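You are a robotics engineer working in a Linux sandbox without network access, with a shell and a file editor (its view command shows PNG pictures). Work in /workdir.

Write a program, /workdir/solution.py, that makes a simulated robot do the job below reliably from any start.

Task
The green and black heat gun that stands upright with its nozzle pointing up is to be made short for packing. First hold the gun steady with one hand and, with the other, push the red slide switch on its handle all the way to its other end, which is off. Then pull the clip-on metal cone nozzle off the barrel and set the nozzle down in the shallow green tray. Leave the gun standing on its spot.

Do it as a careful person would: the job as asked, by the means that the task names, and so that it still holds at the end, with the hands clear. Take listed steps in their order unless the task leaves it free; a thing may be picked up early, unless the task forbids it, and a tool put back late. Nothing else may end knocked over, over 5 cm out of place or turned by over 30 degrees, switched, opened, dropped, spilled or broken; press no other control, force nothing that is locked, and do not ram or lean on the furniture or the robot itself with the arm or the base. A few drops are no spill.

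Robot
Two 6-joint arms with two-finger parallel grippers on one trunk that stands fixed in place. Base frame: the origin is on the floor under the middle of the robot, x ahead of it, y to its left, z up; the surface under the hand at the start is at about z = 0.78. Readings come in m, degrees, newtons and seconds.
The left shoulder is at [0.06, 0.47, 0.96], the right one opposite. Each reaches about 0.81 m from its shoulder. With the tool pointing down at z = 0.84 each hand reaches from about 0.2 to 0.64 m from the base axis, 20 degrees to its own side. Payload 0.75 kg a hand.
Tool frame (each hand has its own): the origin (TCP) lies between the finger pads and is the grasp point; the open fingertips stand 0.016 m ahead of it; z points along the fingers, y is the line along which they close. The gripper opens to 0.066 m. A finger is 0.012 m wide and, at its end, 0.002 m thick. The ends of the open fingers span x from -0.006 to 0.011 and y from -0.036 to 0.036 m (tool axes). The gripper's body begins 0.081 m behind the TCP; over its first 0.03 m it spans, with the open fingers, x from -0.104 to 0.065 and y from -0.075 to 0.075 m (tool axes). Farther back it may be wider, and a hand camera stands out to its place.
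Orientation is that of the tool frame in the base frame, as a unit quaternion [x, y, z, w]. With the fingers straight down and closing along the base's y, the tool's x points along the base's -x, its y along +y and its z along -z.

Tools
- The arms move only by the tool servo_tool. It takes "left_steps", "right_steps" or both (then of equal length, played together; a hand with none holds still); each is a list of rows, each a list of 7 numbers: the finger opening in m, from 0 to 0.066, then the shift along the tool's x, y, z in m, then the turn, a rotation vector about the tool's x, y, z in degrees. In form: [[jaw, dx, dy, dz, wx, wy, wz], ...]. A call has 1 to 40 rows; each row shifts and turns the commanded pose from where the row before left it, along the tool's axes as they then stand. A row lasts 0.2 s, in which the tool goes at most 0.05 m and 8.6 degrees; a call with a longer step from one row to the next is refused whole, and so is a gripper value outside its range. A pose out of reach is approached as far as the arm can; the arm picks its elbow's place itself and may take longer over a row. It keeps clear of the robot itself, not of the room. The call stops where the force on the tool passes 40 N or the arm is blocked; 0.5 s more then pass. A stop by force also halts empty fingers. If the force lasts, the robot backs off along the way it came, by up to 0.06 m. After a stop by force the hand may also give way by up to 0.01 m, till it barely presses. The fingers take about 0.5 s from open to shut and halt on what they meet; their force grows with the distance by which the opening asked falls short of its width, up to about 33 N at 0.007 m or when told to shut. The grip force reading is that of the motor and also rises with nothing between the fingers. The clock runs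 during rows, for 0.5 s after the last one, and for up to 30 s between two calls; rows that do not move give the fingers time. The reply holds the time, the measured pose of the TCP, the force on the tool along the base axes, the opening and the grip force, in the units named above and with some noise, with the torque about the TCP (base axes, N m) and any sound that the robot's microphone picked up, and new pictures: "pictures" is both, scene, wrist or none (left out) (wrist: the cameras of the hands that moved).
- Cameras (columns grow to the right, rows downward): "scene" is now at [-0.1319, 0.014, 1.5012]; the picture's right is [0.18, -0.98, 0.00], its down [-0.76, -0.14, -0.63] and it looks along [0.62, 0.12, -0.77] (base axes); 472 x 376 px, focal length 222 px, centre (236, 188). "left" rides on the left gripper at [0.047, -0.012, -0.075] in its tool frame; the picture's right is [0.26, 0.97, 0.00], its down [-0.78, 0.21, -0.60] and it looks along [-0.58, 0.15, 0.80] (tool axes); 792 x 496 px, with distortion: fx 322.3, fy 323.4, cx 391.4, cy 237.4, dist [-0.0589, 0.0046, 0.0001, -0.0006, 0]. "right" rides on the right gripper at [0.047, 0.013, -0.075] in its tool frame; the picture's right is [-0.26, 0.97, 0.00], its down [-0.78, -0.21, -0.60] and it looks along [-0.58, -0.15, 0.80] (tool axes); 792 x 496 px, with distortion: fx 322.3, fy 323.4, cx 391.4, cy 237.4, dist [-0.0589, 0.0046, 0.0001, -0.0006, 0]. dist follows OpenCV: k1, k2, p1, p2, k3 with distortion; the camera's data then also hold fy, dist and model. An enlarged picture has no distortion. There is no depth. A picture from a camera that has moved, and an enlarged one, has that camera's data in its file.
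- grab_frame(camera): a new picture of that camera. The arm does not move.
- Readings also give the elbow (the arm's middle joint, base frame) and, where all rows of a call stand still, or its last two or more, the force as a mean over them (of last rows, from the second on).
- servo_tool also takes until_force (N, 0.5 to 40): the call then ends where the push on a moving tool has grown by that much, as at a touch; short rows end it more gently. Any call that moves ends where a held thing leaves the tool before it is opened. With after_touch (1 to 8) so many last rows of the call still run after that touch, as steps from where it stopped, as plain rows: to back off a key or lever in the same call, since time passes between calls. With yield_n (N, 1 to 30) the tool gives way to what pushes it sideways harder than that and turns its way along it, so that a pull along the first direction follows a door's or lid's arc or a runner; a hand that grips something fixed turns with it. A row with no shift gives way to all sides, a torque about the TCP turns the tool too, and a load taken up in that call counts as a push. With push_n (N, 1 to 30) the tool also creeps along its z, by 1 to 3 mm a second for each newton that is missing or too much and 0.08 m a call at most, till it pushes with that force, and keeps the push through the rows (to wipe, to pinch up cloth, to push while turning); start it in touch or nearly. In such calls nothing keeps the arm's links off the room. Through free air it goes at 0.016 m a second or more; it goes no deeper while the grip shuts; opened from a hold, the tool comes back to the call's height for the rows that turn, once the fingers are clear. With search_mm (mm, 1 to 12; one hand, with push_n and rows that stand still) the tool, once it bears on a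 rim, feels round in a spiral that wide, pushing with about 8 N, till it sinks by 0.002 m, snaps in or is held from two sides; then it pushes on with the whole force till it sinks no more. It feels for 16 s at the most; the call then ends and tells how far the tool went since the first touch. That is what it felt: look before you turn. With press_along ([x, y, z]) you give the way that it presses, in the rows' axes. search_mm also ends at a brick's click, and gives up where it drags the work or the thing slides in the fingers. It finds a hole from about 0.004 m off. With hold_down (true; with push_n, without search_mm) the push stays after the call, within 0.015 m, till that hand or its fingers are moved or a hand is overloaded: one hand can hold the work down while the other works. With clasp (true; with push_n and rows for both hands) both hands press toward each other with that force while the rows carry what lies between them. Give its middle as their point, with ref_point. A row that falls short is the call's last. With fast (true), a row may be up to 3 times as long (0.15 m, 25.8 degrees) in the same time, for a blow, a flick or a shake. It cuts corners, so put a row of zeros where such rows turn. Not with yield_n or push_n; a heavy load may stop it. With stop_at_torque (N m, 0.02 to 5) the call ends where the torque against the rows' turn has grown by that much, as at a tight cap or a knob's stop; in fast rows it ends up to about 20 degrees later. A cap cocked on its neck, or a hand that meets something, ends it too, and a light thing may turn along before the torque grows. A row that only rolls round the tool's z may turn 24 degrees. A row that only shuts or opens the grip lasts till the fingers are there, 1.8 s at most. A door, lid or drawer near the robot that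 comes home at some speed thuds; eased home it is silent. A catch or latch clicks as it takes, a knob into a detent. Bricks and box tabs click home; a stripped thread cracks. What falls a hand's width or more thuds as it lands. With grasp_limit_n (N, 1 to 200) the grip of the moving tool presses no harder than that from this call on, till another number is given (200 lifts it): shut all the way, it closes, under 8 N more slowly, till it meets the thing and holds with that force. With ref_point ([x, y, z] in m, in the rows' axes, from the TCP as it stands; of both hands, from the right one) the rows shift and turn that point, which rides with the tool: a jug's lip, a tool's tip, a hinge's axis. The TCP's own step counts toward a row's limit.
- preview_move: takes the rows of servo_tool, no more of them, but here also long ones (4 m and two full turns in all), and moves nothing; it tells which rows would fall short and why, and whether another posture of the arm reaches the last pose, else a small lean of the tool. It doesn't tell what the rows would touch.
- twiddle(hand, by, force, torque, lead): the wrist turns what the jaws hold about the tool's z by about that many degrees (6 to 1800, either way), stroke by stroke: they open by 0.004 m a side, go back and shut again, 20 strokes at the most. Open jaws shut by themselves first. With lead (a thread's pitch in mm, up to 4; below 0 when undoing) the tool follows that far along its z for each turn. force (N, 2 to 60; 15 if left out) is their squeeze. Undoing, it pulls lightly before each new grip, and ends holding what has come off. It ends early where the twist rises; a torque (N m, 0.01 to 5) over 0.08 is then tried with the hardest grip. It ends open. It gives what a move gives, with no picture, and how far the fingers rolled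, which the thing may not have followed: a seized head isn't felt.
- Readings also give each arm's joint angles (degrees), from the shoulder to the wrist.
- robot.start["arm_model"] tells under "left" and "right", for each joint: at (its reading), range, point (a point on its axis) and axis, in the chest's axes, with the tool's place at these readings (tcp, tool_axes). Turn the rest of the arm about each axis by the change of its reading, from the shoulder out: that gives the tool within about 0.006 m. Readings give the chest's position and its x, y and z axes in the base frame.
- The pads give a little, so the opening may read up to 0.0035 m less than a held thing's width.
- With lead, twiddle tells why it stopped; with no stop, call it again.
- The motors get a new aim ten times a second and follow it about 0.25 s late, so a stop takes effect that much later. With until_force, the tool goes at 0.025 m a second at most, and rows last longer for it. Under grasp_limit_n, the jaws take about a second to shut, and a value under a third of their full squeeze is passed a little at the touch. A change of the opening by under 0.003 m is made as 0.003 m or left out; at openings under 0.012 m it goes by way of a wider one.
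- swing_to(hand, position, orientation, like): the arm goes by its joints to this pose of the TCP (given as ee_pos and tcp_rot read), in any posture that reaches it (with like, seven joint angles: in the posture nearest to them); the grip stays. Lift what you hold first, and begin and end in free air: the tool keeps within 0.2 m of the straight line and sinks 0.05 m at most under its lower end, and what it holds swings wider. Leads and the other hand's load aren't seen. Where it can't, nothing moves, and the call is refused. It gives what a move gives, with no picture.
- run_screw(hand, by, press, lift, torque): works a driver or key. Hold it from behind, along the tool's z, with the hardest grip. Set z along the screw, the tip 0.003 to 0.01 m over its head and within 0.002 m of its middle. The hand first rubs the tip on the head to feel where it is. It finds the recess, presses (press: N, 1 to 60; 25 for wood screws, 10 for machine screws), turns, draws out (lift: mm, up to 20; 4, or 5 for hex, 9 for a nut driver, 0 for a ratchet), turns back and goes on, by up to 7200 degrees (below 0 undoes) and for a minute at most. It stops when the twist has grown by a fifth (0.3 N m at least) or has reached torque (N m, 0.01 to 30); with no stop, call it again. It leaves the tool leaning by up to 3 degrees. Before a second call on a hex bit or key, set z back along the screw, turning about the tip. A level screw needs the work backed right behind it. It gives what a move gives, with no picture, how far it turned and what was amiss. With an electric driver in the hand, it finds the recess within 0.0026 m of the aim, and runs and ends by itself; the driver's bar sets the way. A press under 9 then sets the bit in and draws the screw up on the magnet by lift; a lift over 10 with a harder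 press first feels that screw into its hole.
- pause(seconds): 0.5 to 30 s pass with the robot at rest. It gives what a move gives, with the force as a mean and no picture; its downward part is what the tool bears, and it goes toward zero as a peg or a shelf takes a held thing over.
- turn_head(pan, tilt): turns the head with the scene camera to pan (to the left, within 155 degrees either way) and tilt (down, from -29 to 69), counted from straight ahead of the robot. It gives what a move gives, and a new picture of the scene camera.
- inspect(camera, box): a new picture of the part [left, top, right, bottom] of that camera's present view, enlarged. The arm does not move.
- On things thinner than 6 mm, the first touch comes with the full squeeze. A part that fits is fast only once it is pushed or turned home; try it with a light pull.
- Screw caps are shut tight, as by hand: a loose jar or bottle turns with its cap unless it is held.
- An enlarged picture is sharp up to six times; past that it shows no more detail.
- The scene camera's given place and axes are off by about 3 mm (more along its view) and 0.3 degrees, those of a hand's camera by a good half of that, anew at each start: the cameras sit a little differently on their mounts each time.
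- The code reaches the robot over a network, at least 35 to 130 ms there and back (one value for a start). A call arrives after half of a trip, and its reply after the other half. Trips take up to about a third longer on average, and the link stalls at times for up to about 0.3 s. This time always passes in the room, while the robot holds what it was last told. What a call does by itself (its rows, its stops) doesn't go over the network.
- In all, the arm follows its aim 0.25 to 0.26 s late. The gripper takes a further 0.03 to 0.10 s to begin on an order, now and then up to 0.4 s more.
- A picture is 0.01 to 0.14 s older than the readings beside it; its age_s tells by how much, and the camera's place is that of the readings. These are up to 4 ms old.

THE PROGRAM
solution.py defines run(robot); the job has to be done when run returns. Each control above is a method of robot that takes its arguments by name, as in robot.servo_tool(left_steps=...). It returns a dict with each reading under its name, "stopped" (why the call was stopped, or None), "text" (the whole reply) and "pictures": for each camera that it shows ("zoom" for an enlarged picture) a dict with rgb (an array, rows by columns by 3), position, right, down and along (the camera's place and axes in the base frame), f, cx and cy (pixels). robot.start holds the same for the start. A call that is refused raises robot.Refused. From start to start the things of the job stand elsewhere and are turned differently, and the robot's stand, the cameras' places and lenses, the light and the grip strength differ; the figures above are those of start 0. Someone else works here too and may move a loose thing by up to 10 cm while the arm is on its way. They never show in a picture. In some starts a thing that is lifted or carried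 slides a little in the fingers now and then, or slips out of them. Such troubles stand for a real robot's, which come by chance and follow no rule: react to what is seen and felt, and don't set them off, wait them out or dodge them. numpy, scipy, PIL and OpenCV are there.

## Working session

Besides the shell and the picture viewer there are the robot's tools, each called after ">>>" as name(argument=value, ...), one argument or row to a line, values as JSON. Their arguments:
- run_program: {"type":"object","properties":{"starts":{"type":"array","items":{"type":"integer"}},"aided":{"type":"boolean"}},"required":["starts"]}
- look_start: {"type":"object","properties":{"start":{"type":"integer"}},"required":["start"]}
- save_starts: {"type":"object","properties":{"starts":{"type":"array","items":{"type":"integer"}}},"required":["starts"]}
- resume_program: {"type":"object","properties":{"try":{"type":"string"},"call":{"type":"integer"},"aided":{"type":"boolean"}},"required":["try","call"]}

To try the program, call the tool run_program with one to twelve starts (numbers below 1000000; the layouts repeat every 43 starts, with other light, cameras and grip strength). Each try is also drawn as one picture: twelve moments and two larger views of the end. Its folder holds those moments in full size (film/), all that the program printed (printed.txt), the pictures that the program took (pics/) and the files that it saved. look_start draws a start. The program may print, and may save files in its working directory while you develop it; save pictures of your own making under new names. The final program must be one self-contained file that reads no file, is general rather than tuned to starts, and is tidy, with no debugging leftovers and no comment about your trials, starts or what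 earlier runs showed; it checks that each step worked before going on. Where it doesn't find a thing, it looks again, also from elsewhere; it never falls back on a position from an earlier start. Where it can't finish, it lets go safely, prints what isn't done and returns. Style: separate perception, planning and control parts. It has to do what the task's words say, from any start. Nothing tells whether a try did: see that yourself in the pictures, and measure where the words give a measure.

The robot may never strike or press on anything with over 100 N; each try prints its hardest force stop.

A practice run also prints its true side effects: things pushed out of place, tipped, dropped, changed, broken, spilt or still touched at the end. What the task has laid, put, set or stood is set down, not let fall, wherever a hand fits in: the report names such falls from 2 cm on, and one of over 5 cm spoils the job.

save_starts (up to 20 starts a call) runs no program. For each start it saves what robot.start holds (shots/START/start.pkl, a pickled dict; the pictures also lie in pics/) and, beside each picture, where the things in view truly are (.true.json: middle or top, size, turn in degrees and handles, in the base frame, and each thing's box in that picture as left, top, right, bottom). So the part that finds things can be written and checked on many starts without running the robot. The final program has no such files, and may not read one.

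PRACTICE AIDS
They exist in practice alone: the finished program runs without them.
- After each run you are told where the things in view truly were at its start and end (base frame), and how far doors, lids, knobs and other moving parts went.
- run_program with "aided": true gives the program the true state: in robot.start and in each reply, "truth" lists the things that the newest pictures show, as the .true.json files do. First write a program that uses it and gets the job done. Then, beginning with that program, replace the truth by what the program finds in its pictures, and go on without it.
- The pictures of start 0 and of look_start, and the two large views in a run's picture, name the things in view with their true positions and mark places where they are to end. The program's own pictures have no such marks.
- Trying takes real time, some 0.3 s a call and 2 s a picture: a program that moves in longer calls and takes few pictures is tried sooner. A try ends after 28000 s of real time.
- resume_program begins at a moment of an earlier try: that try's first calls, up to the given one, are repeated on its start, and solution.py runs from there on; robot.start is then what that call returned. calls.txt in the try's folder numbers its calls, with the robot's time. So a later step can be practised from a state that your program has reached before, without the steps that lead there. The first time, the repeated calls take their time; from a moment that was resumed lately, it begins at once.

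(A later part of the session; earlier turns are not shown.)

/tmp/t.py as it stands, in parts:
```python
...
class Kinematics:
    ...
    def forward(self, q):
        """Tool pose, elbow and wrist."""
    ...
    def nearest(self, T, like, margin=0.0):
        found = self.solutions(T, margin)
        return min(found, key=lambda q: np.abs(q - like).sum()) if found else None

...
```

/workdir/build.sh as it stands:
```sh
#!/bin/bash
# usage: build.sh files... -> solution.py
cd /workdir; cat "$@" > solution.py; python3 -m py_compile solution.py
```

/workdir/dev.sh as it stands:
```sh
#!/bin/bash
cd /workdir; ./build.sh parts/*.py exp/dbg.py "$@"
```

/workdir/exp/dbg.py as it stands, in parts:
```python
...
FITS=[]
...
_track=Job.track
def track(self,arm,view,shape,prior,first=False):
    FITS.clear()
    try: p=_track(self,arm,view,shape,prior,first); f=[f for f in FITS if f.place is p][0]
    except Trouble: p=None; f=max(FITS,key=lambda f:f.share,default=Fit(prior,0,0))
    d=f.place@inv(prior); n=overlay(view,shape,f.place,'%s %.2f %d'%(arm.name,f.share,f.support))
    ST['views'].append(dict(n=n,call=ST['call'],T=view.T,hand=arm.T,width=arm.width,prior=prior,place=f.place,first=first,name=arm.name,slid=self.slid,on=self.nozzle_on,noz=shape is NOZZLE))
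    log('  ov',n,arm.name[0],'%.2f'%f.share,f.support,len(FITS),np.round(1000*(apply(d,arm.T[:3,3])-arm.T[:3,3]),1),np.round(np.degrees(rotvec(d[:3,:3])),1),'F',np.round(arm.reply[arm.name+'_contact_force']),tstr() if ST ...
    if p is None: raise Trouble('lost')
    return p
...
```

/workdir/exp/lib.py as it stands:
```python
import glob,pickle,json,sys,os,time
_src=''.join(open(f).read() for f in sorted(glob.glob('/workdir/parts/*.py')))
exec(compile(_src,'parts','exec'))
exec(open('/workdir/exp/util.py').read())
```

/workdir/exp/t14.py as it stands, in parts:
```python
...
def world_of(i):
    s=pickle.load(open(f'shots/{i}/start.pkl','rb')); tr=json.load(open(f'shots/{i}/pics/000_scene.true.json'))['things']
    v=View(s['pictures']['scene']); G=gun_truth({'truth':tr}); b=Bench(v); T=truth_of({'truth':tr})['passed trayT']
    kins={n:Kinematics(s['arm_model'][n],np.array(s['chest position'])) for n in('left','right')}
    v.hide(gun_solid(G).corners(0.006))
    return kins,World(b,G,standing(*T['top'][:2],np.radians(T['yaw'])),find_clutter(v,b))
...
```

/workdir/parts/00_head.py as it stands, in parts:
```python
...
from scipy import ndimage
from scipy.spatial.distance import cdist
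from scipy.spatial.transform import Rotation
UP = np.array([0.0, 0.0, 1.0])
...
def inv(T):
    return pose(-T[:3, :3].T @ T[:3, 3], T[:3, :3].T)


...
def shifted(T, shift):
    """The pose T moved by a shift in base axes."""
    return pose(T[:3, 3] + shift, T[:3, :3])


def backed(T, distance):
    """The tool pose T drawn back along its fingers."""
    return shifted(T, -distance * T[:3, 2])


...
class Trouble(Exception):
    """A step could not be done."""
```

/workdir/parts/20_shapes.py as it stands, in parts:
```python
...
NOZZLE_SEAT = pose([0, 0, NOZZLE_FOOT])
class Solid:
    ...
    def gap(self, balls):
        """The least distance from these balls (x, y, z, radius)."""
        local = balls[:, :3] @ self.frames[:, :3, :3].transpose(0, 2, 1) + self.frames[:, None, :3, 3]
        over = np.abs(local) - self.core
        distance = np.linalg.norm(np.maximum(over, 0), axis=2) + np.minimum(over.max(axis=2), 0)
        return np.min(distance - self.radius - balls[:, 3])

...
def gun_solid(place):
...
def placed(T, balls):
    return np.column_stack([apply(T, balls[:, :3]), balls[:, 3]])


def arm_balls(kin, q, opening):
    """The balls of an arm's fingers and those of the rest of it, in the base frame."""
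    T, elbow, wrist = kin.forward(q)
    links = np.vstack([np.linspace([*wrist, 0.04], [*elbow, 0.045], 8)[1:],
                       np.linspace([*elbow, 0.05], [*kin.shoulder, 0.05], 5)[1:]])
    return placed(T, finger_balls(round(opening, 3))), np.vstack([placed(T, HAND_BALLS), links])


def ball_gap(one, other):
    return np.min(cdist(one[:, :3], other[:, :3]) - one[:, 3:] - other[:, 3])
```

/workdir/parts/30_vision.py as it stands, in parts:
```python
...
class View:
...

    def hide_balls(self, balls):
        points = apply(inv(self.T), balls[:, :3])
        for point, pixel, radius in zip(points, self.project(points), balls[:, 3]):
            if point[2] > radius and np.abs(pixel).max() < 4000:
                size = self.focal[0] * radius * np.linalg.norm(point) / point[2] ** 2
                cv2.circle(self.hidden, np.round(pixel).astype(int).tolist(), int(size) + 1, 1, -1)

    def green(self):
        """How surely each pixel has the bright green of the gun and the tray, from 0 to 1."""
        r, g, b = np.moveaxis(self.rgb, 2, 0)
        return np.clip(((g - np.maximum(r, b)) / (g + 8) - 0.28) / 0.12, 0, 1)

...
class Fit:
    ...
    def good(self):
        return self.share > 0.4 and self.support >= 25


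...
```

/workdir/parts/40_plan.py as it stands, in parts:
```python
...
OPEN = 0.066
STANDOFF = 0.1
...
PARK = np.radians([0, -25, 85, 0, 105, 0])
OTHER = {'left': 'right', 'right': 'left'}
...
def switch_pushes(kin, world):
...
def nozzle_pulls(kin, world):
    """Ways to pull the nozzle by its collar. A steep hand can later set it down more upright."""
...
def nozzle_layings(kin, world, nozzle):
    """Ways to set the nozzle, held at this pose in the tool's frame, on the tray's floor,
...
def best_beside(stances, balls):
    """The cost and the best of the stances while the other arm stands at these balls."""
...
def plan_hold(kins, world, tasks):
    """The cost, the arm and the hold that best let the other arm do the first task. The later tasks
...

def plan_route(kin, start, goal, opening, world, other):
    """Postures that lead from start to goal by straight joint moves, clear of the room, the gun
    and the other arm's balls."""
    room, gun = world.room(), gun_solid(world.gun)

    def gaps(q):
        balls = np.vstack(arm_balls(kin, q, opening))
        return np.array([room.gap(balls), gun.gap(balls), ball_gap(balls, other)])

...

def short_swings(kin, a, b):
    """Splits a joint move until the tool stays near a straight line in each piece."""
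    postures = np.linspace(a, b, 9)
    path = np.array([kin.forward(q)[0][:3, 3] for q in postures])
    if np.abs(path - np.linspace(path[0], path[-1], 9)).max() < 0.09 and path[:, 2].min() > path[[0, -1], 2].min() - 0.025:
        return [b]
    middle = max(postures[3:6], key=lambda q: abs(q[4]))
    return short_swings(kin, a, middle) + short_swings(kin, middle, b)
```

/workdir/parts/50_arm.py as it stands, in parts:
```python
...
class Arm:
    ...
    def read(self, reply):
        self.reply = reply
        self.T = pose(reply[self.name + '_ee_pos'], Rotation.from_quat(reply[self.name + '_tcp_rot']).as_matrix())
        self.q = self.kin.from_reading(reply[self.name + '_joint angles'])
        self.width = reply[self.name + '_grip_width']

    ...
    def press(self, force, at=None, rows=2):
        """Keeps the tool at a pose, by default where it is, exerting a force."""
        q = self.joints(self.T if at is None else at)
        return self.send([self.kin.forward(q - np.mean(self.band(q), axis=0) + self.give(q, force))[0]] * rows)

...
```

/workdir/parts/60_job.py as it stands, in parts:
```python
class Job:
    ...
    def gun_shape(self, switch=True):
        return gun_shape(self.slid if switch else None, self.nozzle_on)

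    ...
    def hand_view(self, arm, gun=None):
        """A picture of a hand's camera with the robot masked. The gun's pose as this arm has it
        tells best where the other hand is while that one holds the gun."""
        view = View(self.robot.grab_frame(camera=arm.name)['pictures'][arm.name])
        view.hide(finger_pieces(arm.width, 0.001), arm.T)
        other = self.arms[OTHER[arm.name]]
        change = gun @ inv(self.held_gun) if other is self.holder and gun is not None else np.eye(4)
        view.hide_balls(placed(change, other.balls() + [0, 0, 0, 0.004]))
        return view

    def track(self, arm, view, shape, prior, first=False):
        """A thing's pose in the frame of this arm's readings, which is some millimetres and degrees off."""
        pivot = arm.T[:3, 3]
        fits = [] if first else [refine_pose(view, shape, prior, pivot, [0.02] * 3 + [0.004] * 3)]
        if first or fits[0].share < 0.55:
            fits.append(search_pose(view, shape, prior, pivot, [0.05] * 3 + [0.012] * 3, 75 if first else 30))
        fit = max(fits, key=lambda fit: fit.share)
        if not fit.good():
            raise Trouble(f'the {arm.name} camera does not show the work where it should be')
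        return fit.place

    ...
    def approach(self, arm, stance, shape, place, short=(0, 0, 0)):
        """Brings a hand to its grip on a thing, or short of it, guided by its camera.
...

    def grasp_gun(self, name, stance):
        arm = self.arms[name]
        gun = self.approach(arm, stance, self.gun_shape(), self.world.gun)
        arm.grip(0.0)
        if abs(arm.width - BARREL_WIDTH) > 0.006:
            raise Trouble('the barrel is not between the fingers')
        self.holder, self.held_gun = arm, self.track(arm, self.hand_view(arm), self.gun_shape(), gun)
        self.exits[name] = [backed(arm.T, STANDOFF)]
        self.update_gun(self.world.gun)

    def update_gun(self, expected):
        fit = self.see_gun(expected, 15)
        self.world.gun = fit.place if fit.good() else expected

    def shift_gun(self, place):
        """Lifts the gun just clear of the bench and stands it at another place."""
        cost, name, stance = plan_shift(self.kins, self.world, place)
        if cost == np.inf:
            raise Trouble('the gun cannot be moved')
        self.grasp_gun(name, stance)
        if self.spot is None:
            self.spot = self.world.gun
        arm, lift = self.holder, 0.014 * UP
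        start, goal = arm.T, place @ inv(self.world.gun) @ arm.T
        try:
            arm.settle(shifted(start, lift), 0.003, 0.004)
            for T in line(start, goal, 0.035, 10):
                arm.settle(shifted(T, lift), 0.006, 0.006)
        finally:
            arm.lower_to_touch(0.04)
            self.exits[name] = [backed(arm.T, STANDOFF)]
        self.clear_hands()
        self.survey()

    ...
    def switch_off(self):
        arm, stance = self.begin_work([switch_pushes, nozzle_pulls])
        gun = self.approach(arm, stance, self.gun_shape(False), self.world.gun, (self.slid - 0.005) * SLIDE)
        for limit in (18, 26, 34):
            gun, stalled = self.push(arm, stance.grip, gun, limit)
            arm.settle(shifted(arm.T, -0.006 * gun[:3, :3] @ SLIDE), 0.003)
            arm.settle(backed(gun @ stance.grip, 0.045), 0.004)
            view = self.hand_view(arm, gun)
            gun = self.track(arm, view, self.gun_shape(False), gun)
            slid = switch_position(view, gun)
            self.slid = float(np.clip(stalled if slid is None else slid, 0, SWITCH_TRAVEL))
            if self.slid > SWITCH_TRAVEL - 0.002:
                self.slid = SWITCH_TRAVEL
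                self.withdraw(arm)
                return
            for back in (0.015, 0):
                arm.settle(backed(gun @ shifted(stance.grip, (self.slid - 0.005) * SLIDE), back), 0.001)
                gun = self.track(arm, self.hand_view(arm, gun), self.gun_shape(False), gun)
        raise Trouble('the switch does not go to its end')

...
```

```bash
cd /workdir && python3 - <<'EOF'
import re
s=open('parts/40_plan.py').read()
a=s.index('def plan_route'); b=s.index('def short_swings')
new='''def plan_route(kin, start, goal, opening, world, other, load=np.zeros((0, 4))):
    """Postures that lead from start to goal by straight joint moves, clear of the room, the gun
    and the other arm's balls. The load is given as balls in the tool's frame."""
    room, gun = world.room(), gun_solid(world.gun)

    def gaps(q):
        balls = np.vstack([*arm_balls(kin, q, opening), placed(kin.forward(q)[0], load)])
        return np.array([room.gap(balls), gun.gap(balls), ball_gap(balls, other)])

    wanted = np.minimum([0.045, 0.04, 0.05], np.minimum(gaps(start), gaps(goal)) - 0.004)

    def free(q):
        return kin.forward(q)[0][0, 3] > 0.12 and np.all(gaps(q) > wanted)

    def clear(a, b):
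        count = 3 + int(np.abs((b - a) * [1, 1, 1, 0.4, 0.4, 0.2]).max() / np.radians(2))
        return all(free(q) for q in random.permutation(np.linspace(a, b, count)[1:-1]))

    random = np.random.default_rng(0)
    if clear(start, goal):
        return short_swings(kin, start, goal)
    nodes = np.array([start, goal] + [q for q in via_postures(kin, start, goal, random) if free(q)])
    lengths = cdist(*[nodes * [1, 1, 1, 0.5, 0.5, 0.3]] * 2) + 0.5
    checked = set()
    for _ in range(1500):
        before = dijkstra(lengths, indices=1, return_predecessors=True)[1]
        if before[0] < 0:
            break
        route = [0]
        while route[-1] != 1:
            route.append(before[route[-1]])
        for a, b in zip(route, route[1:]):
            if (a, b) not in checked and not clear(nodes[a], nodes[b]):
                lengths[a, b] = lengths[b, a] = 0
                break
            checked.add((a, b))
        else:
            return [q for a, b in zip(route, route[1:]) for q in short_swings(kin, nodes[a], nodes[b])]
    raise Trouble('there is no free way for the arm')


def via_postures(kin, start, goal, random):
    """Postures to go by: drawn back from either end, folded up as when parked, or in between."""
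    vias = [kin.nearest(shifted(backed(kin.forward(q)[0], back), up * UP), q, np.radians(5)) for q in (start, goal)
            for back, up in ((0.06, 0.02), (0, 0.08), (0.06, 0.1), (0.12, 0.06), (0.04, 0.2), (0.12, 0.2))]
    for along in np.linspace(0, 1, 120):
        q = start + along * (goal - start)
        q[1:3] += random.uniform() * (PARK[1:3] - q[1:3])
        vias.append(q + np.radians([15, 10, 15, 20, 20, 10]) * random.normal(size=6))
    low, high = kin.limits.T + np.radians([[8], [-8]])
    return [q for q in vias if q is not None and np.all((q > low) & (q < high)) and q[2] > 0.8 and abs(q[4]) > 0.15]


'''
s=s[:a]+new+s[b:]
open('parts/40_plan.py','w').write(s)
h=open('parts/00_head.py').read().replace("from scipy.spatial.distance","from scipy.sparse.csgraph import dijkstra\nfrom scipy.spatial.distance")
open('parts/00_head.py','w').write(h)
EOF
cat > exp/t17.py <<'EOF'
exec(open('exp/t14.py').read().split("if __name__")[0])
np.set_printoptions(precision=3,suppress=True,linewidth=200)
def rt(kin,a,b,o,w,other,lab):
    t0=time.time()
    try: r=plan_route(kin,a,b,o,w,other); s='%d'%len(r)
    except Trouble: s='FAIL'
    print(lab,s,'%.1fs'%(time.time()-t0),end='; ',flush=True)
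for i in map(int,sys.argv[1:]):
    kins,w=world_of(i); print(i,end=' ')
    cost,name,hold=plan_hold(kins,w,[switch_pushes,nozzle_pulls])
    if cost==np.inf: print(); continue
    k,k2=kins[name],kins[OTHER[name]]
    rt(k,PARK,hold.postures[-1],OPEN,w,np.vstack(arm_balls(k2,PARK,OPEN)),'hold')
    hb=np.vstack(hold.balls[0])
    c,p=best_beside(switch_pushes(k2,w),hb); rt(k2,PARK,p.postures[-1],OPEN,w,hb,'push')
    c,u=best_beside(nozzle_pulls(k2,w),hb)
    if u:
        rt(k2,p.postures[-1],u.postures[-1],0,w,hb,'pull')
        c,l=best_beside(nozzle_layings(k2,w,inv(u.grip)@NOZZLE_SEAT),hb)
        if l:
            rt(k2,u.postures[-1],l.postures[-1],.039,w,hb,'lay'); rt(k2,l.postures[-1],PARK,OPEN,w,hb,'park')
    print()
EOF
(python3 exp/t17.py $(seq 0 15) > /tmp/a.txt &  python3 exp/t17.py $(seq 16 31) > /tmp/b.txt; wait; cat /tmp/a.txt /tmp/b.txt)
```

```text
0 hold 2 0.3s; push 2 0.0s; pull 1 0.0s; lay 1 0.0s; park 2 0.0s; 
1 hold 3 0.0s; push 3 0.8s; pull 3 0.3s; 
2 hold 3 0.1s; push 1 0.0s; pull 1 0.0s; lay 1 0.0s; park 2 0.0s; 
3 hold 3 0.7s; push 3 0.0s; pull 2 0.0s; lay 1 0.0s; park 2 0.0s; 
4 hold 2 0.1s; push 2 0.0s; pull 1 0.0s; 
5 hold 1 0.0s; push 2 0.0s; pull 1 0.0s; lay 2 0.0s; park 1 0.0s; 
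6 hold 3 0.6s; push 3 0.0s; pull 1 0.0s; lay 2 0.0s; park 1 0.0s; 
7 hold 3 0.0s; push 2 0.1s; pull 2 0.0s; lay 2 0.1s; park 2 0.0s; 
8 
9 hold 2 0.1s; push 2 0.0s; pull 1 0.0s; 
10 hold 1 0.0s; push 3 0.0s; pull 1 0.0s; lay 2 0.0s; park 1 0.0s; 
11 hold 3 0.1s; push 2 0.1s; pull 2 0.1s; lay 2 0.0s; park 1 0.0s; 
12 
13 hold 3 0.0s; push 4 0.1s; pull 2 0.0s; lay 2 0.0s; park 3 0.0s; 
14 hold 3 0.1s; push 1 0.0s; pull 1 0.0s; 
15 hold 2 0.0s; push 3 0.1s; pull 3 0.1s; 
16 hold 3 0.1s; push 3 0.1s; pull 2 0.0s; lay 1 0.0s; park 1 0.0s; 
17 hold 3 0.1s; push 2 0.0s; pull 1 0.0s; 
18 hold 3 0.0s; push 3 0.1s; pull 2 0.1s; lay 1 0.0s; park 1 0.0s; 
19 hold 2 0.1s; push 2 0.0s; pull 1 0.0s; lay 2 0.0s; park 1 0.0s; 
20 
21 hold 2 0.1s; push 1 0.0s; pull 1 0.0s; 
22 hold 1 0.0s; push 2 0.0s; pull 1 0.0s; lay 2 0.0s; park 1 0.0s; 
23 hold 3 0.0s; push 3 0.1s; pull 3 0.1s; lay 1 0.0s; park 1 0.0s; 
24 hold 2 0.0s; push 2 0.3s; pull 3 0.2s; 
25 hold 2 0.1s; push 2 0.1s; pull 2 0.1s; 
26 hold 2 0.2s; push 3 0.2s; pull 2 0.1s; lay 1 0.0s; park 1 0.0s; 
27 hold 2 0.1s; push 2 0.1s; pull 2 0.1s; 
28 hold 2 0.1s; push 3 0.1s; pull 2 0.1s; lay 1 0.0s; park 1 0.0s; 
29 hold 2 0.0s; push 3 0.0s; 
30 hold 2 0.0s; push 2 0.1s; pull 1 0.0s; 
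31 
```

```bash
cd /workdir && ./dev.sh
```

```text
(no output)
```

>>> run_program(
  starts=[0],
  aided=true,
)

```text
start 0: the program ran to its end; ended at 196 s after 141 calls; force stops 0; side effects: none; picture: runs/017_start0/film.png
truly, at the start (base frame, m): standing heat gun middle [0.431, -0.027, 0.906], turned -74.0 degrees; standing heat gun switch middle [0.42, -0.03, 0.868], slid to 0.016 (shut 0.0, open 0.016); clip-on cone nozzle middle [0.493, -0.009, 1.046], turned -74.0 degrees; passed tray top [0.36, 0.246, 0.784], turned 5.0 degrees; passed tray middle [0.36, 0.246, 0.795], turned 5.0 degrees
truly, at the end (base frame, m): standing heat gun middle [0.429, -0.03, 0.906], turned -72.0 degrees; standing heat gun switch middle [0.418, -0.034, 0.868], slid to 0.016 (shut 0.0, open 0.016); clip-on cone nozzle middle [0.49, -0.01, 1.046], turned -72.0 degrees; passed tray top [0.36, 0.246, 0.784], turned 5.0 degrees; parts tray middle [0.39, -0.419, 0.84], turned 89.0 degrees
truly, parts that move: standing heat gun switch slides from 0 (shut) to 16 (open) mm: 16 at the start, 16 to 16 on the way, 16 at the end
trouble: the right camera does not show the work where it should be
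trouble: lost
trouble: the right camera does not show the work where it should be
trouble: lost
trouble: the left camera does not show the work where it should be
trouble: lost
trouble: the right camera does not show the work where it should be
trouble: lost
trouble: the left camera does not show the work where it should be
trouble: lost
Not done: the switch is not off and the nozzle was left on (lost).
```

```bash
cd /workdir && cut -c1-200 runs/017_start0/log.txt | head -90; ls runs/017_start0/
```

```text
  0.0 clear_hands call None
  1.9   swing left [  0 -25  85   0 105   0] off [ 0.2  1.  -0.7  0.   0.3  0.2]
  3.9   swing right [  0 -25  85   0 105   0] off [ 0.1  0.8 -0.6  0.   0.2  0. ]
  3.9 survey call 2
  5.1   scene ov 1 0.64 157 [ 0.4882 -0.0126] yaw -73.7 g[0.431, -0.027, 0.906] y-74.0 t0 sw0.016 n[0.493, -0.009, 1.046] t0
  5.1 switch_off call 4
  5.1 clear_hands call 4
  5.1 approach right 0.2(az92 p12 r0) q[ 32  42  76 -87 -58  64]
 10.8   swing right [ 27 -14 115 -62  40  35] off [-0.3 -0.9 -0.6  0.9  0.2 -0.5]
 13.6   swing right [ 21  33  89 -90 -67  60] off [ 0.2 -1.   0.2 -0.2  0.2 -0.2]
 13.6   grip right 0.066 0.0659 0.2 g[0.431, -0.027, 0.906] y-74.0 t0 sw0.016 n[0.493, -0.009, 1.046] t0
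 14.6   ov 2 r 0.53 100 3 [12.1  5.6 -0.7] [-1.2  0.7 -0.8] F [-16.  -4.   3.] 
 16.7   ov 3 r 0.49 115 4 [0.4 3.7 1.7] [ 1.4 -0.2  0.9] F [-16.  -9.   3.] 
 19.4   ov 4 r 0.46 114 4 [-1.2 -1.4  1.9] [-1.1  0.  -0.1] F [-17.  -8.   2.] 
 23.8 TROUBLE the right camera does not show the work where it should be g[0.431, -0.026, 0.906] y-74.0 t0 sw0.016 n[0.494, -0.008, 1.046] t0
 23.8   ov 5 r 0.39 94 4 [0.4 0.4 0.8] [-0.5 -0.   0.6] F [15. 10. -6.] 
 23.8 TROUBLE lost g[0.431, -0.026, 0.906] y-74.0 t0 sw0.016 n[0.494, -0.008, 1.046] t0
 23.8 clear_hands call 18
 25.0   press right [0. 0. 0.] z 0.9579 [13.  7. -1.] 0.0659 g[0.431, -0.026, 0.906] y-74.0 t0 sw0.016 n[0.494, -0.008, 1.046] t0
 25.0   grip right 0.066 0.0659 0.0 g[0.431, -0.026, 0.906] y-74.0 t0 sw0.016 n[0.494, -0.008, 1.046] t0
 30.8   swing right [ 27 -13 114 -65  36  38] off [ 0.   1.  -0.4 -0.7 -0.4  0.8]
 32.9   swing right [  0 -25  85   0 105   0] off [ 0.3  0.7  0.5 -0.4 -0.5  0.1]
 32.9 survey call 22
 33.9   scene ov 6 0.62 151 [ 0.4886 -0.0119] yaw -73.8 g[0.431, -0.026, 0.906] y-74.0 t0 sw0.016 n[0.494, -0.008, 1.046] t0
 33.9 switch_off call 24
 33.9 clear_hands call 24
 33.9 approach right 0.2(az92 p12 r0) q[ 32  42  76 -87 -58  64]
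 39.0   swing right [ 27 -14 116 -62  40  35] off [-0.1 -0.7 -0.6  0.4  0.4 -0.3]
 41.9   swing right [ 21  33  88 -90 -67  60] off [ 0.2 -1.1  0.3 -0.3  0.2 -0.4]
 41.9   grip right 0.066 0.0659 0.1 g[0.431, -0.026, 0.906] y-74.0 t0 sw0.016 n[0.494, -0.008, 1.046] t0
 42.8   ov 7 r 0.52 98 3 [12.3  5.6 -0.3] [-1.3  0.7 -0.8] F [-16.  -5.   2.] 
 46.0   ov 8 r 0.52 119 4 [-0.4  0.5  0.2] [ 0.7 -0.2  0.2] F [-17.  -6.   2.] 
 47.7   ov 9 r 0.47 118 4 [-1.   1.5  2.4] [-0.2 -0.2 -1.7] F [-16. -11.   3.] 
 52.3   ov 10 r 0.42 103 4 [ 0.1 -0.6 -1.3] [ 0.4  0.1 -0.2] F [ 2.  3. -8.] 
 52.3   arrived call 38 g[0.432, -0.026, 0.906] y-74.0 t0 sw0.016 n[0.494, -0.008, 1.046] t0
 53.9   grip right 0.0 0.0567 33.1 g[0.433, -0.026, 0.906] y-74.0 t0 sw0.016 n[0.495, -0.008, 1.047] t0
 53.9 TROUBLE the right camera does not show the work where it should be g[0.433, -0.026, 0.906] y-74.0 t0 sw0.016 n[0.495, -0.008, 1.047] t0
 53.9   ov 11 r 0.40 91 4 [1.1 0.4 1.4] [ 0.1 -0.2 -0.7] F [-1.  2. -2.] 
 53.9 TROUBLE lost g[0.433, -0.026, 0.906] y-74.0 t0 sw0.016 n[0.495, -0.008, 1.047] t0
 53.9 clear_hands call 40
 55.0   press right [0. 0. 0.] z 0.9592 [-12.  -9.   0.] 0.0567 g[0.433, -0.026, 0.906] y-74.0 t0 sw0.016 n[0.495, -0.008, 1.047] t0
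 57.2   grip right 0.066 0.0659 0.1 g[0.433, -0.026, 0.906] y-74.0 t0 sw0.016 n[0.495, -0.008, 1.046] t0
 62.6   swing right [  1  10  98 -49  17  37] off [ 0.1  1.2 -0.4 -0.3 -0.7  0.1]
 64.3   swing right [-12  -4 105 -24  66  22] off [ 0.2  1.1 -0.5  0.1 -0.3  0.1]
 65.9   swing right [  0 -25  85   0 105   0] off [-0.1  0.7  0.5 -0.4 -0.5  0.4]
 65.9 survey call 46
 66.9   scene ov 12 0.65 157 [ 0.4898 -0.0119] yaw -74.0 g[0.433, -0.026, 0.906] y-74.0 t0 sw0.016 n[0.495, -0.008, 1.046] t0
 66.9 switch_off call 48
 66.9 clear_hands call 48
 66.9 approach right 0.2(az92 p12 r0) q[ 32  43  76 -87 -58  64]
 72.2   swing right [ 26 -14 116 -62  40  35] off [-0.3 -0.8 -0.6  0.8  0.3 -0.5]
 75.1   swing right [ 21  33  88 -90 -67  61] off [ 0.3 -1.1  0.2 -0.4  0.4  0.2]
 75.1   grip right 0.066 0.0659 0.0 g[0.433, -0.026, 0.906] y-74.0 t0 sw0.016 n[0.495, -0.008, 1.046] t0
 76.0   ov 13 r 0.51 95 3 [11.8  5.5 -0.6] [-1.2  0.7 -1.2] F [-14.  -4.   3.] 
 78.2   ov 14 r 0.53 119 4 [-1.6  2.9  1. ] [ 1.4 -0.1 -1. ] F [-16. -10.   3.] 
 80.0   ov 15 r 0.50 123 4 [-0.5 -3.1 -0.3] [-1.3 -0.2  0. ] F [-15. -11.   3.] 
 84.3   ov 16 r 0.44 104 4 [-0.2  1.   0.4] [ 0.6  0.  -0.1] F [17. 13. -7.] 
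 84.3   arrived call 61 g[0.433, -0.026, 0.906] y-74.0 t0 sw0.016 n[0.495, -0.008, 1.046] t0
 85.9   grip right 0.0 0.0578 32.5 g[0.433, -0.026, 0.906] y-74.0 t0 sw0.016 n[0.496, -0.008, 1.046] t0
 85.9   ov 17 r 0.44 103 4 [ 0.7 -0.3 -0.4] [ 0.2 -0.2  0.2] F [ 9.  7. -0.] 
 85.9   scene ov 18 0.59 106 [ 0.4909 -0.0124] yaw -74.4 g[0.433, -0.026, 0.906] y-74.0 t0 sw0.016 n[0.496, -0.008, 1.046] t0
 87.6   press right [ -0.  -0. -16.] z 0.9567 [ 2.  2. 19.] 0.0578 g[0.429, -0.031, 0.906] y-73.0 t0 sw0.016 n[0.492, -0.012, 1.046] t0
 87.6 approach left 0.0(az-44 p15 r-40) q[ 59  37 105  23 -38  25]
 89.9   swing left [ 25  -6 101  11  48  10] off [-0.  -1.  -0.5 -0.5  0.4  0.2]
 92.6   swing left [ 66  23 128  28 -48  26] off [-0.1 -1.  -0.7  0.2  0.9 -0.5]
 94.1   grip left 0.0 0.0 25.2 g[0.429, -0.031, 0.906] y-73.0 t0 sw0.016 n[0.492, -0.012, 1.046] t0
 95.3   ov 19 l 0.48 71 3 [10.1  4.1 -3.2] [2.5 1.6 1.2] F [ 2. -2.  6.] 
 97.4   ov 20 l 0.51 69 4 [-1.7 -2.2  1.7] [ 0.1 -0.4  0.7] F [-5. 11.  4.] 
101.1 TROUBLE the left camera does not show the work where it should be g[0.429, -0.031, 0.906] y-73.0 t0 sw0.016 n[0.492, -0.012, 1.046] t0
101.1   ov 21 l 0.00 0 4 [ 0. -0.  0.] [0. 0. 0.] F [  7. -11.  -8.] 
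101.1 TROUBLE lost g[0.429, -0.031, 0.906] y-73.0 t0 sw0.016 n[0.492, -0.012, 1.046] t0
101.1 clear_hands call 76
102.2   press left [0. 0. 0.] z 0.8714 [-0.  1.  1.] 0.0 g[0.429, -0.031, 0.906] y-73.0 t0 sw0.016 n[0.492, -0.012, 1.046] t0
107.3   swing left [ 25  -7 100  12  49   8] off [ 0.1  1.   0.6  0.3 -0.6  0.1]
109.2   swing left [  0 -25  85   0 105   0] off [ 0.   0.8  0.4  0.3 -0.6  0. ]
110.3   press right [0. 0. 0.] z 0.9567 [-2. -3. -0.] 0.0578 g[0.429, -0.031, 0.906] y-73.0 t0 sw0.016 n[0.491, -0.012, 1.046] t0
111.5   grip right 0.066 0.0659 0.1 g[0.429, -0.031, 0.906] y-73.0 t0 sw0.016 n[0.491, -0.012, 1.046] t0
116.7   swing right [  1  10  98 -49  17  38] off [ 0.3  1.2 -0.3 -0.9 -0.4  0.8]
118.4   swing right [-12  -4 105 -25  66  23] off [ 0.1  1.  -0.5  0.  -0.4 -0.1]
119.9   swing right [  0 -25  85   0 105   0] off [-0.5  0.6  0.5  0.  -0.5 -0.1]
119.9 survey call 86
120.9   scene ov 22 0.66 162 [ 0.4867 -0.0158] yaw -73.1 g[0.429, -0.031, 0.906] y-73.0 t0 sw0.016 n[0.491, -0.012, 1.046] t0
120.9 switch_off call 88
120.9 clear_hands call 88
120.9 approach right 0.2(az92 p12 r0) q[ 31  42  77 -87 -58  63]
126.1   swing right [ 26 -14 116 -62  40  35] off [-0.2 -0.8 -0.5  0.6  0.3  0. ]
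128.9   swing right [ 21  33  89 -90 -68  60] off [ 0.2 -1.1  0.3 -0.3  0.3 -0.1]
128.9   grip right 0.066 0.0659 0.1 g[0.429, -0.031, 0.906] y-73.0 t0 sw0.016 n[0.491, -0.012, 1.046] t0
129.9   ov 23 r 0.51 93 3 [11.2  5.  -0.6] [-1.3  0.8 -1.2] F [-14.  -4.   2.] 
132.1   ov 24 r 0.49 112 4 [1.8 3.8 2. ] [ 1.3 -0.3  2.3] F [-16.  -9.   2.] 
calls.txt
film
film.png
log.txt
ov001.jpg
ov002.jpg
ov003.jpg
ov004.jpg
ov005.jpg
ov006.jpg
ov007.jpg
ov008.jpg
ov009.jpg
ov010.jpg
ov011.jpg
ov012.jpg
ov013.jpg
ov014.jpg
ov015.jpg
ov016.jpg
ov017.jpg
ov018.jpg
ov019.jpg
ov020.jpg
ov021.jpg
ov022.jpg
ov023.jpg
ov024.jpg
ov025.jpg
ov026.jpg
ov027.jpg
ov028.jpg
ov029.jpg
ov030.jpg
ov031.jpg
ov032.jpg
ov033.jpg
ov034.jpg
ov035.jpg
pics
printed.txt
solution.py
views.pkl
```

```bash
cd /workdir && r=runs/017_start0; python3 mont.py m1.png 2 0.8 $r/ov002.jpg $r/ov004.jpg $r/ov005.jpg $r/ov019.jpg $r/ov020.jpg $r/ov021.jpg; cat mont.py
```

```text
import sys
from PIL import Image, ImageDraw
# mont.py out cols scale files...
out,cols,sc=sys.argv[1],int(sys.argv[2]),float(sys.argv[3]); fs=sys.argv[4:]
ims=[Image.open(f).convert('RGB') for f in fs]
w=int(max(i.width for i in ims)*sc);h=int(max(i.height for i in ims)*sc)
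W=Image.new('RGB',(w*cols,h*((len(ims)+cols-1)//cols)))
for k,(i,f) in enumerate(zip(ims,fs)):
    s=min(w/i.width,h/i.height); i=i.resize((int(i.width*s),int(i.height*s)),Image.LANCZOS)
    i=i.point(lambda v:int(255*(v/255)**0.7))
    ImageDraw.Draw(i).text((3,3),'/'.join(f.split('/')[-3::2]),fill=(255,255,0))
    W.paste(i,(w*(k%cols),h*(k//cols)))
W.save(out)
```

View /workdir/m1.png

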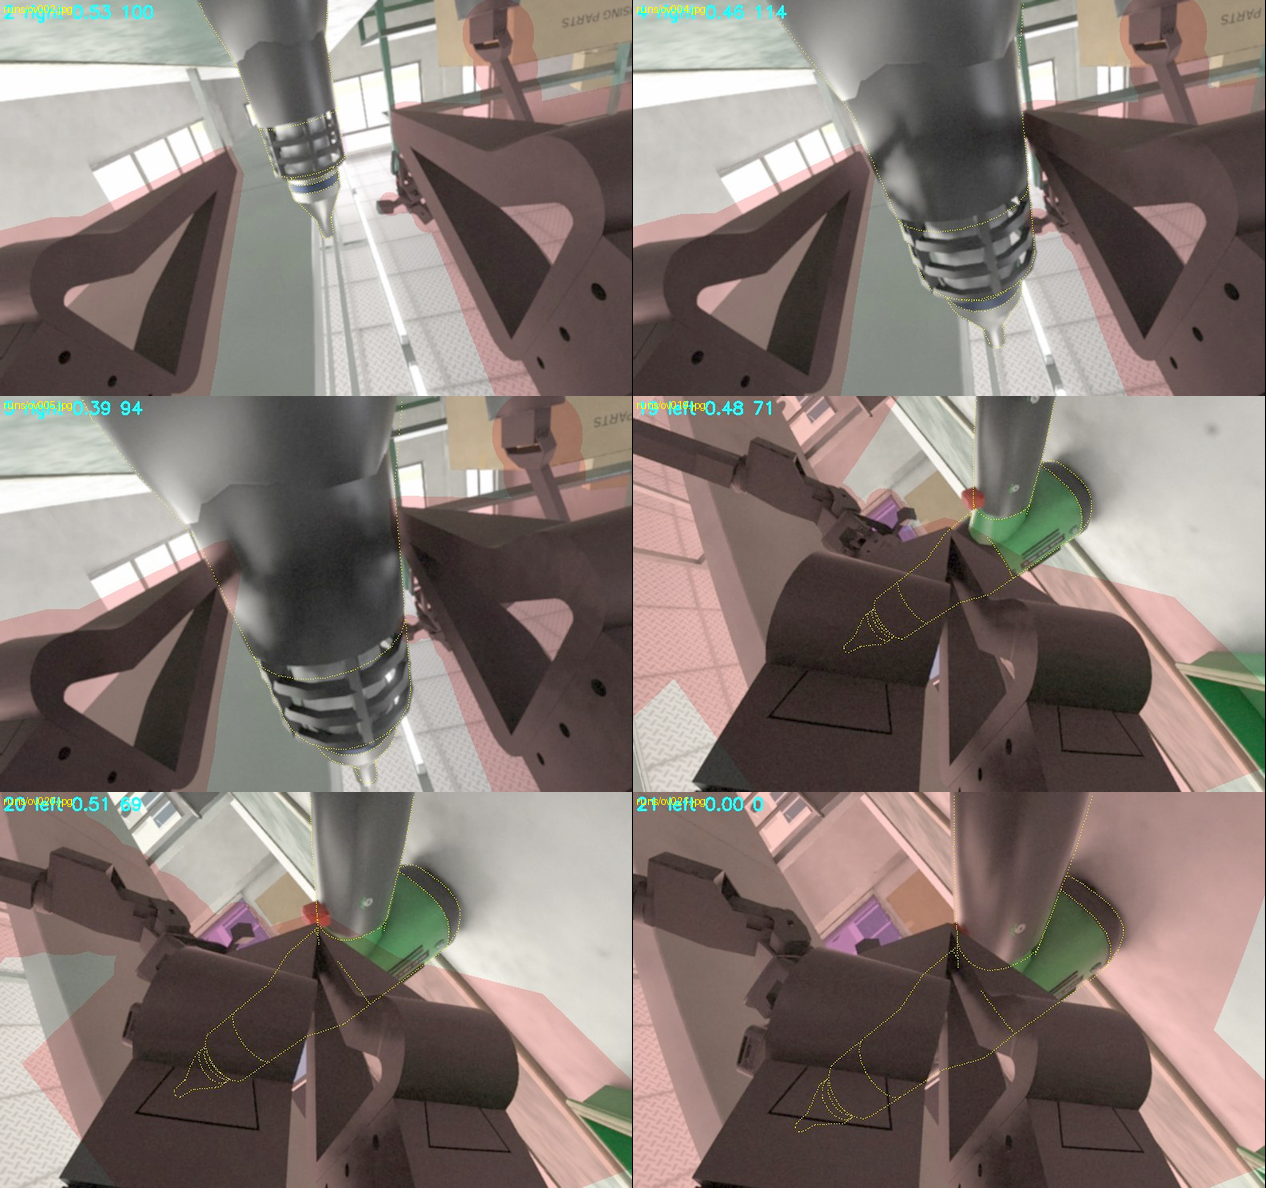

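```bash
cd /workdir && python3 - <<'EOF'
s=open('parts/30_vision.py').read()
a=s.index('    def hide_balls'); b=s.index('    def green')
s=s[:a]+'''    def hide_balls(self, balls):
        """Marks what these balls cover as not to be trusted."""
        rays = self.rays(np.stack(np.meshgrid(*[np.arange(1.5, n, 4) for n in self.size]), -1))
        sight = balls[:, :3] - self.T[:3, 3]
        tangent = np.sqrt(np.maximum(np.sum(sight ** 2, axis=1) - balls[:, 3] ** 2, 0))
        covered = ((rays @ sight.T > tangent) & (tangent > 0)).any(axis=2)
        self.hidden |= cv2.resize(np.uint8(covered), self.size.tolist(), interpolation=cv2.INTER_NEAREST)

'''+s[b:]
s=s.replace("self.share > 0.4 and self.support >= 25","self.share > 0.3 and self.support >= 25")
open('parts/30_vision.py','w').write(s)
s=open('parts/60_job.py').read()
s=s.replace("change = gun @ inv(self.held_gun) if other","change = gun @ inv(other.T @ self.held_gun) if other")
s=s.replace("""        self.holder, self.held_gun = arm, self.track(arm, self.hand_view(arm), self.gun_shape(), gun)
        self.exits[name] = [backed(arm.T, STANDOFF)]
        self.update_gun(self.world.gun)
""","""        self.held_gun = inv(arm.T) @ self.track(arm, self.hand_view(arm), self.gun_shape(), gun)
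        self.holder = arm
        arm.press(-push * UP)
        self.exits[name] = [backed(arm.T, STANDOFF)]
        self.update_gun(self.world.gun)
""")
s=s.replace("def grasp_gun(self, name, stance):","def grasp_gun(self, name, stance, push):")
s=s.replace("""        self.grasp_gun(name, stance)
        if self.spot""","""        self.grasp_gun(name, stance, 0)
        if self.spot""")
s=s.replace("""        self.grasp_gun(name, stance)
        self.holder.press(-self.HOLD_DOWN * UP)
""","""        self.grasp_gun(name, stance, self.HOLD_DOWN)
""")
s=s.replace("if first or fits[0].share < 0.55:","if first or fits[0].share < 0.42:")
s=s.replace("gun = self.approach(arm, stance, self.gun_shape(False), self.world.gun, (self.slid","gun = self.approach(arm, stance, self.gun_shape(), self.world.gun, (self.slid")
open('parts/60_job.py','w').write(s)
s=open('exp/dbg.py').read()
s=s.replace("""    try: p=_track(self,arm,view,shape,prior,first); f=[f for f in FITS if f.place is p][0]
    except Trouble: p=None;""","""    try: p=_track(self,arm,view,shape,prior,first); f=[f for f in FITS if f.place is p][0]
    except Trouble as e: err=e; p=None;""").replace("raise Trouble('lost')","raise err")
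open('exp/dbg.py','w').write(s)
EOF
./dev.sh
```

```text
(no output)
```

>>> run_program(
  starts=[0],
  aided=true,
)

```text
start 0: the program ran to its end; ended at 159 s after 135 calls; force stops 0; side effects: gun stand/cap tipped; gun stand/cap is still touched; picture: runs/018_start0/film.png
truly, at the start (base frame, m): standing heat gun middle [0.431, -0.027, 0.906], turned -74.0 degrees; standing heat gun switch middle [0.42, -0.03, 0.868], slid to 0.016 (shut 0.0, open 0.016); clip-on cone nozzle middle [0.493, -0.009, 1.046], turned -74.0 degrees; passed tray top [0.36, 0.246, 0.784], turned 5.0 degrees; passed tray middle [0.36, 0.246, 0.795], turned 5.0 degrees
truly, at the end (base frame, m): standing heat gun middle [0.423, -0.038, 0.906], turned -72.0 degrees; standing heat gun switch middle [0.427, -0.037, 0.874], slid to 0.0 (shut 0.0, open 0.016); clip-on cone nozzle middle [0.442, 0.23, 1.148], turned -57.0 degrees; passed tray top [0.36, 0.246, 0.784], turned 5.0 degrees; passed tray middle [0.36, 0.246, 0.795], turned 5.0 degrees; parts tray middle [0.39, -0.419, 0.84], turned 89.0 degrees
truly, parts that move: standing heat gun switch slides from 0 (shut) to 16 (open) mm: 16 at the start, -0 to 16 on the way, 0 at the end
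Not done: the nozzle is not in the tray (it found no way there; nothing moved).
Not done: the hands are not parked (it found no way there; nothing moved).
```

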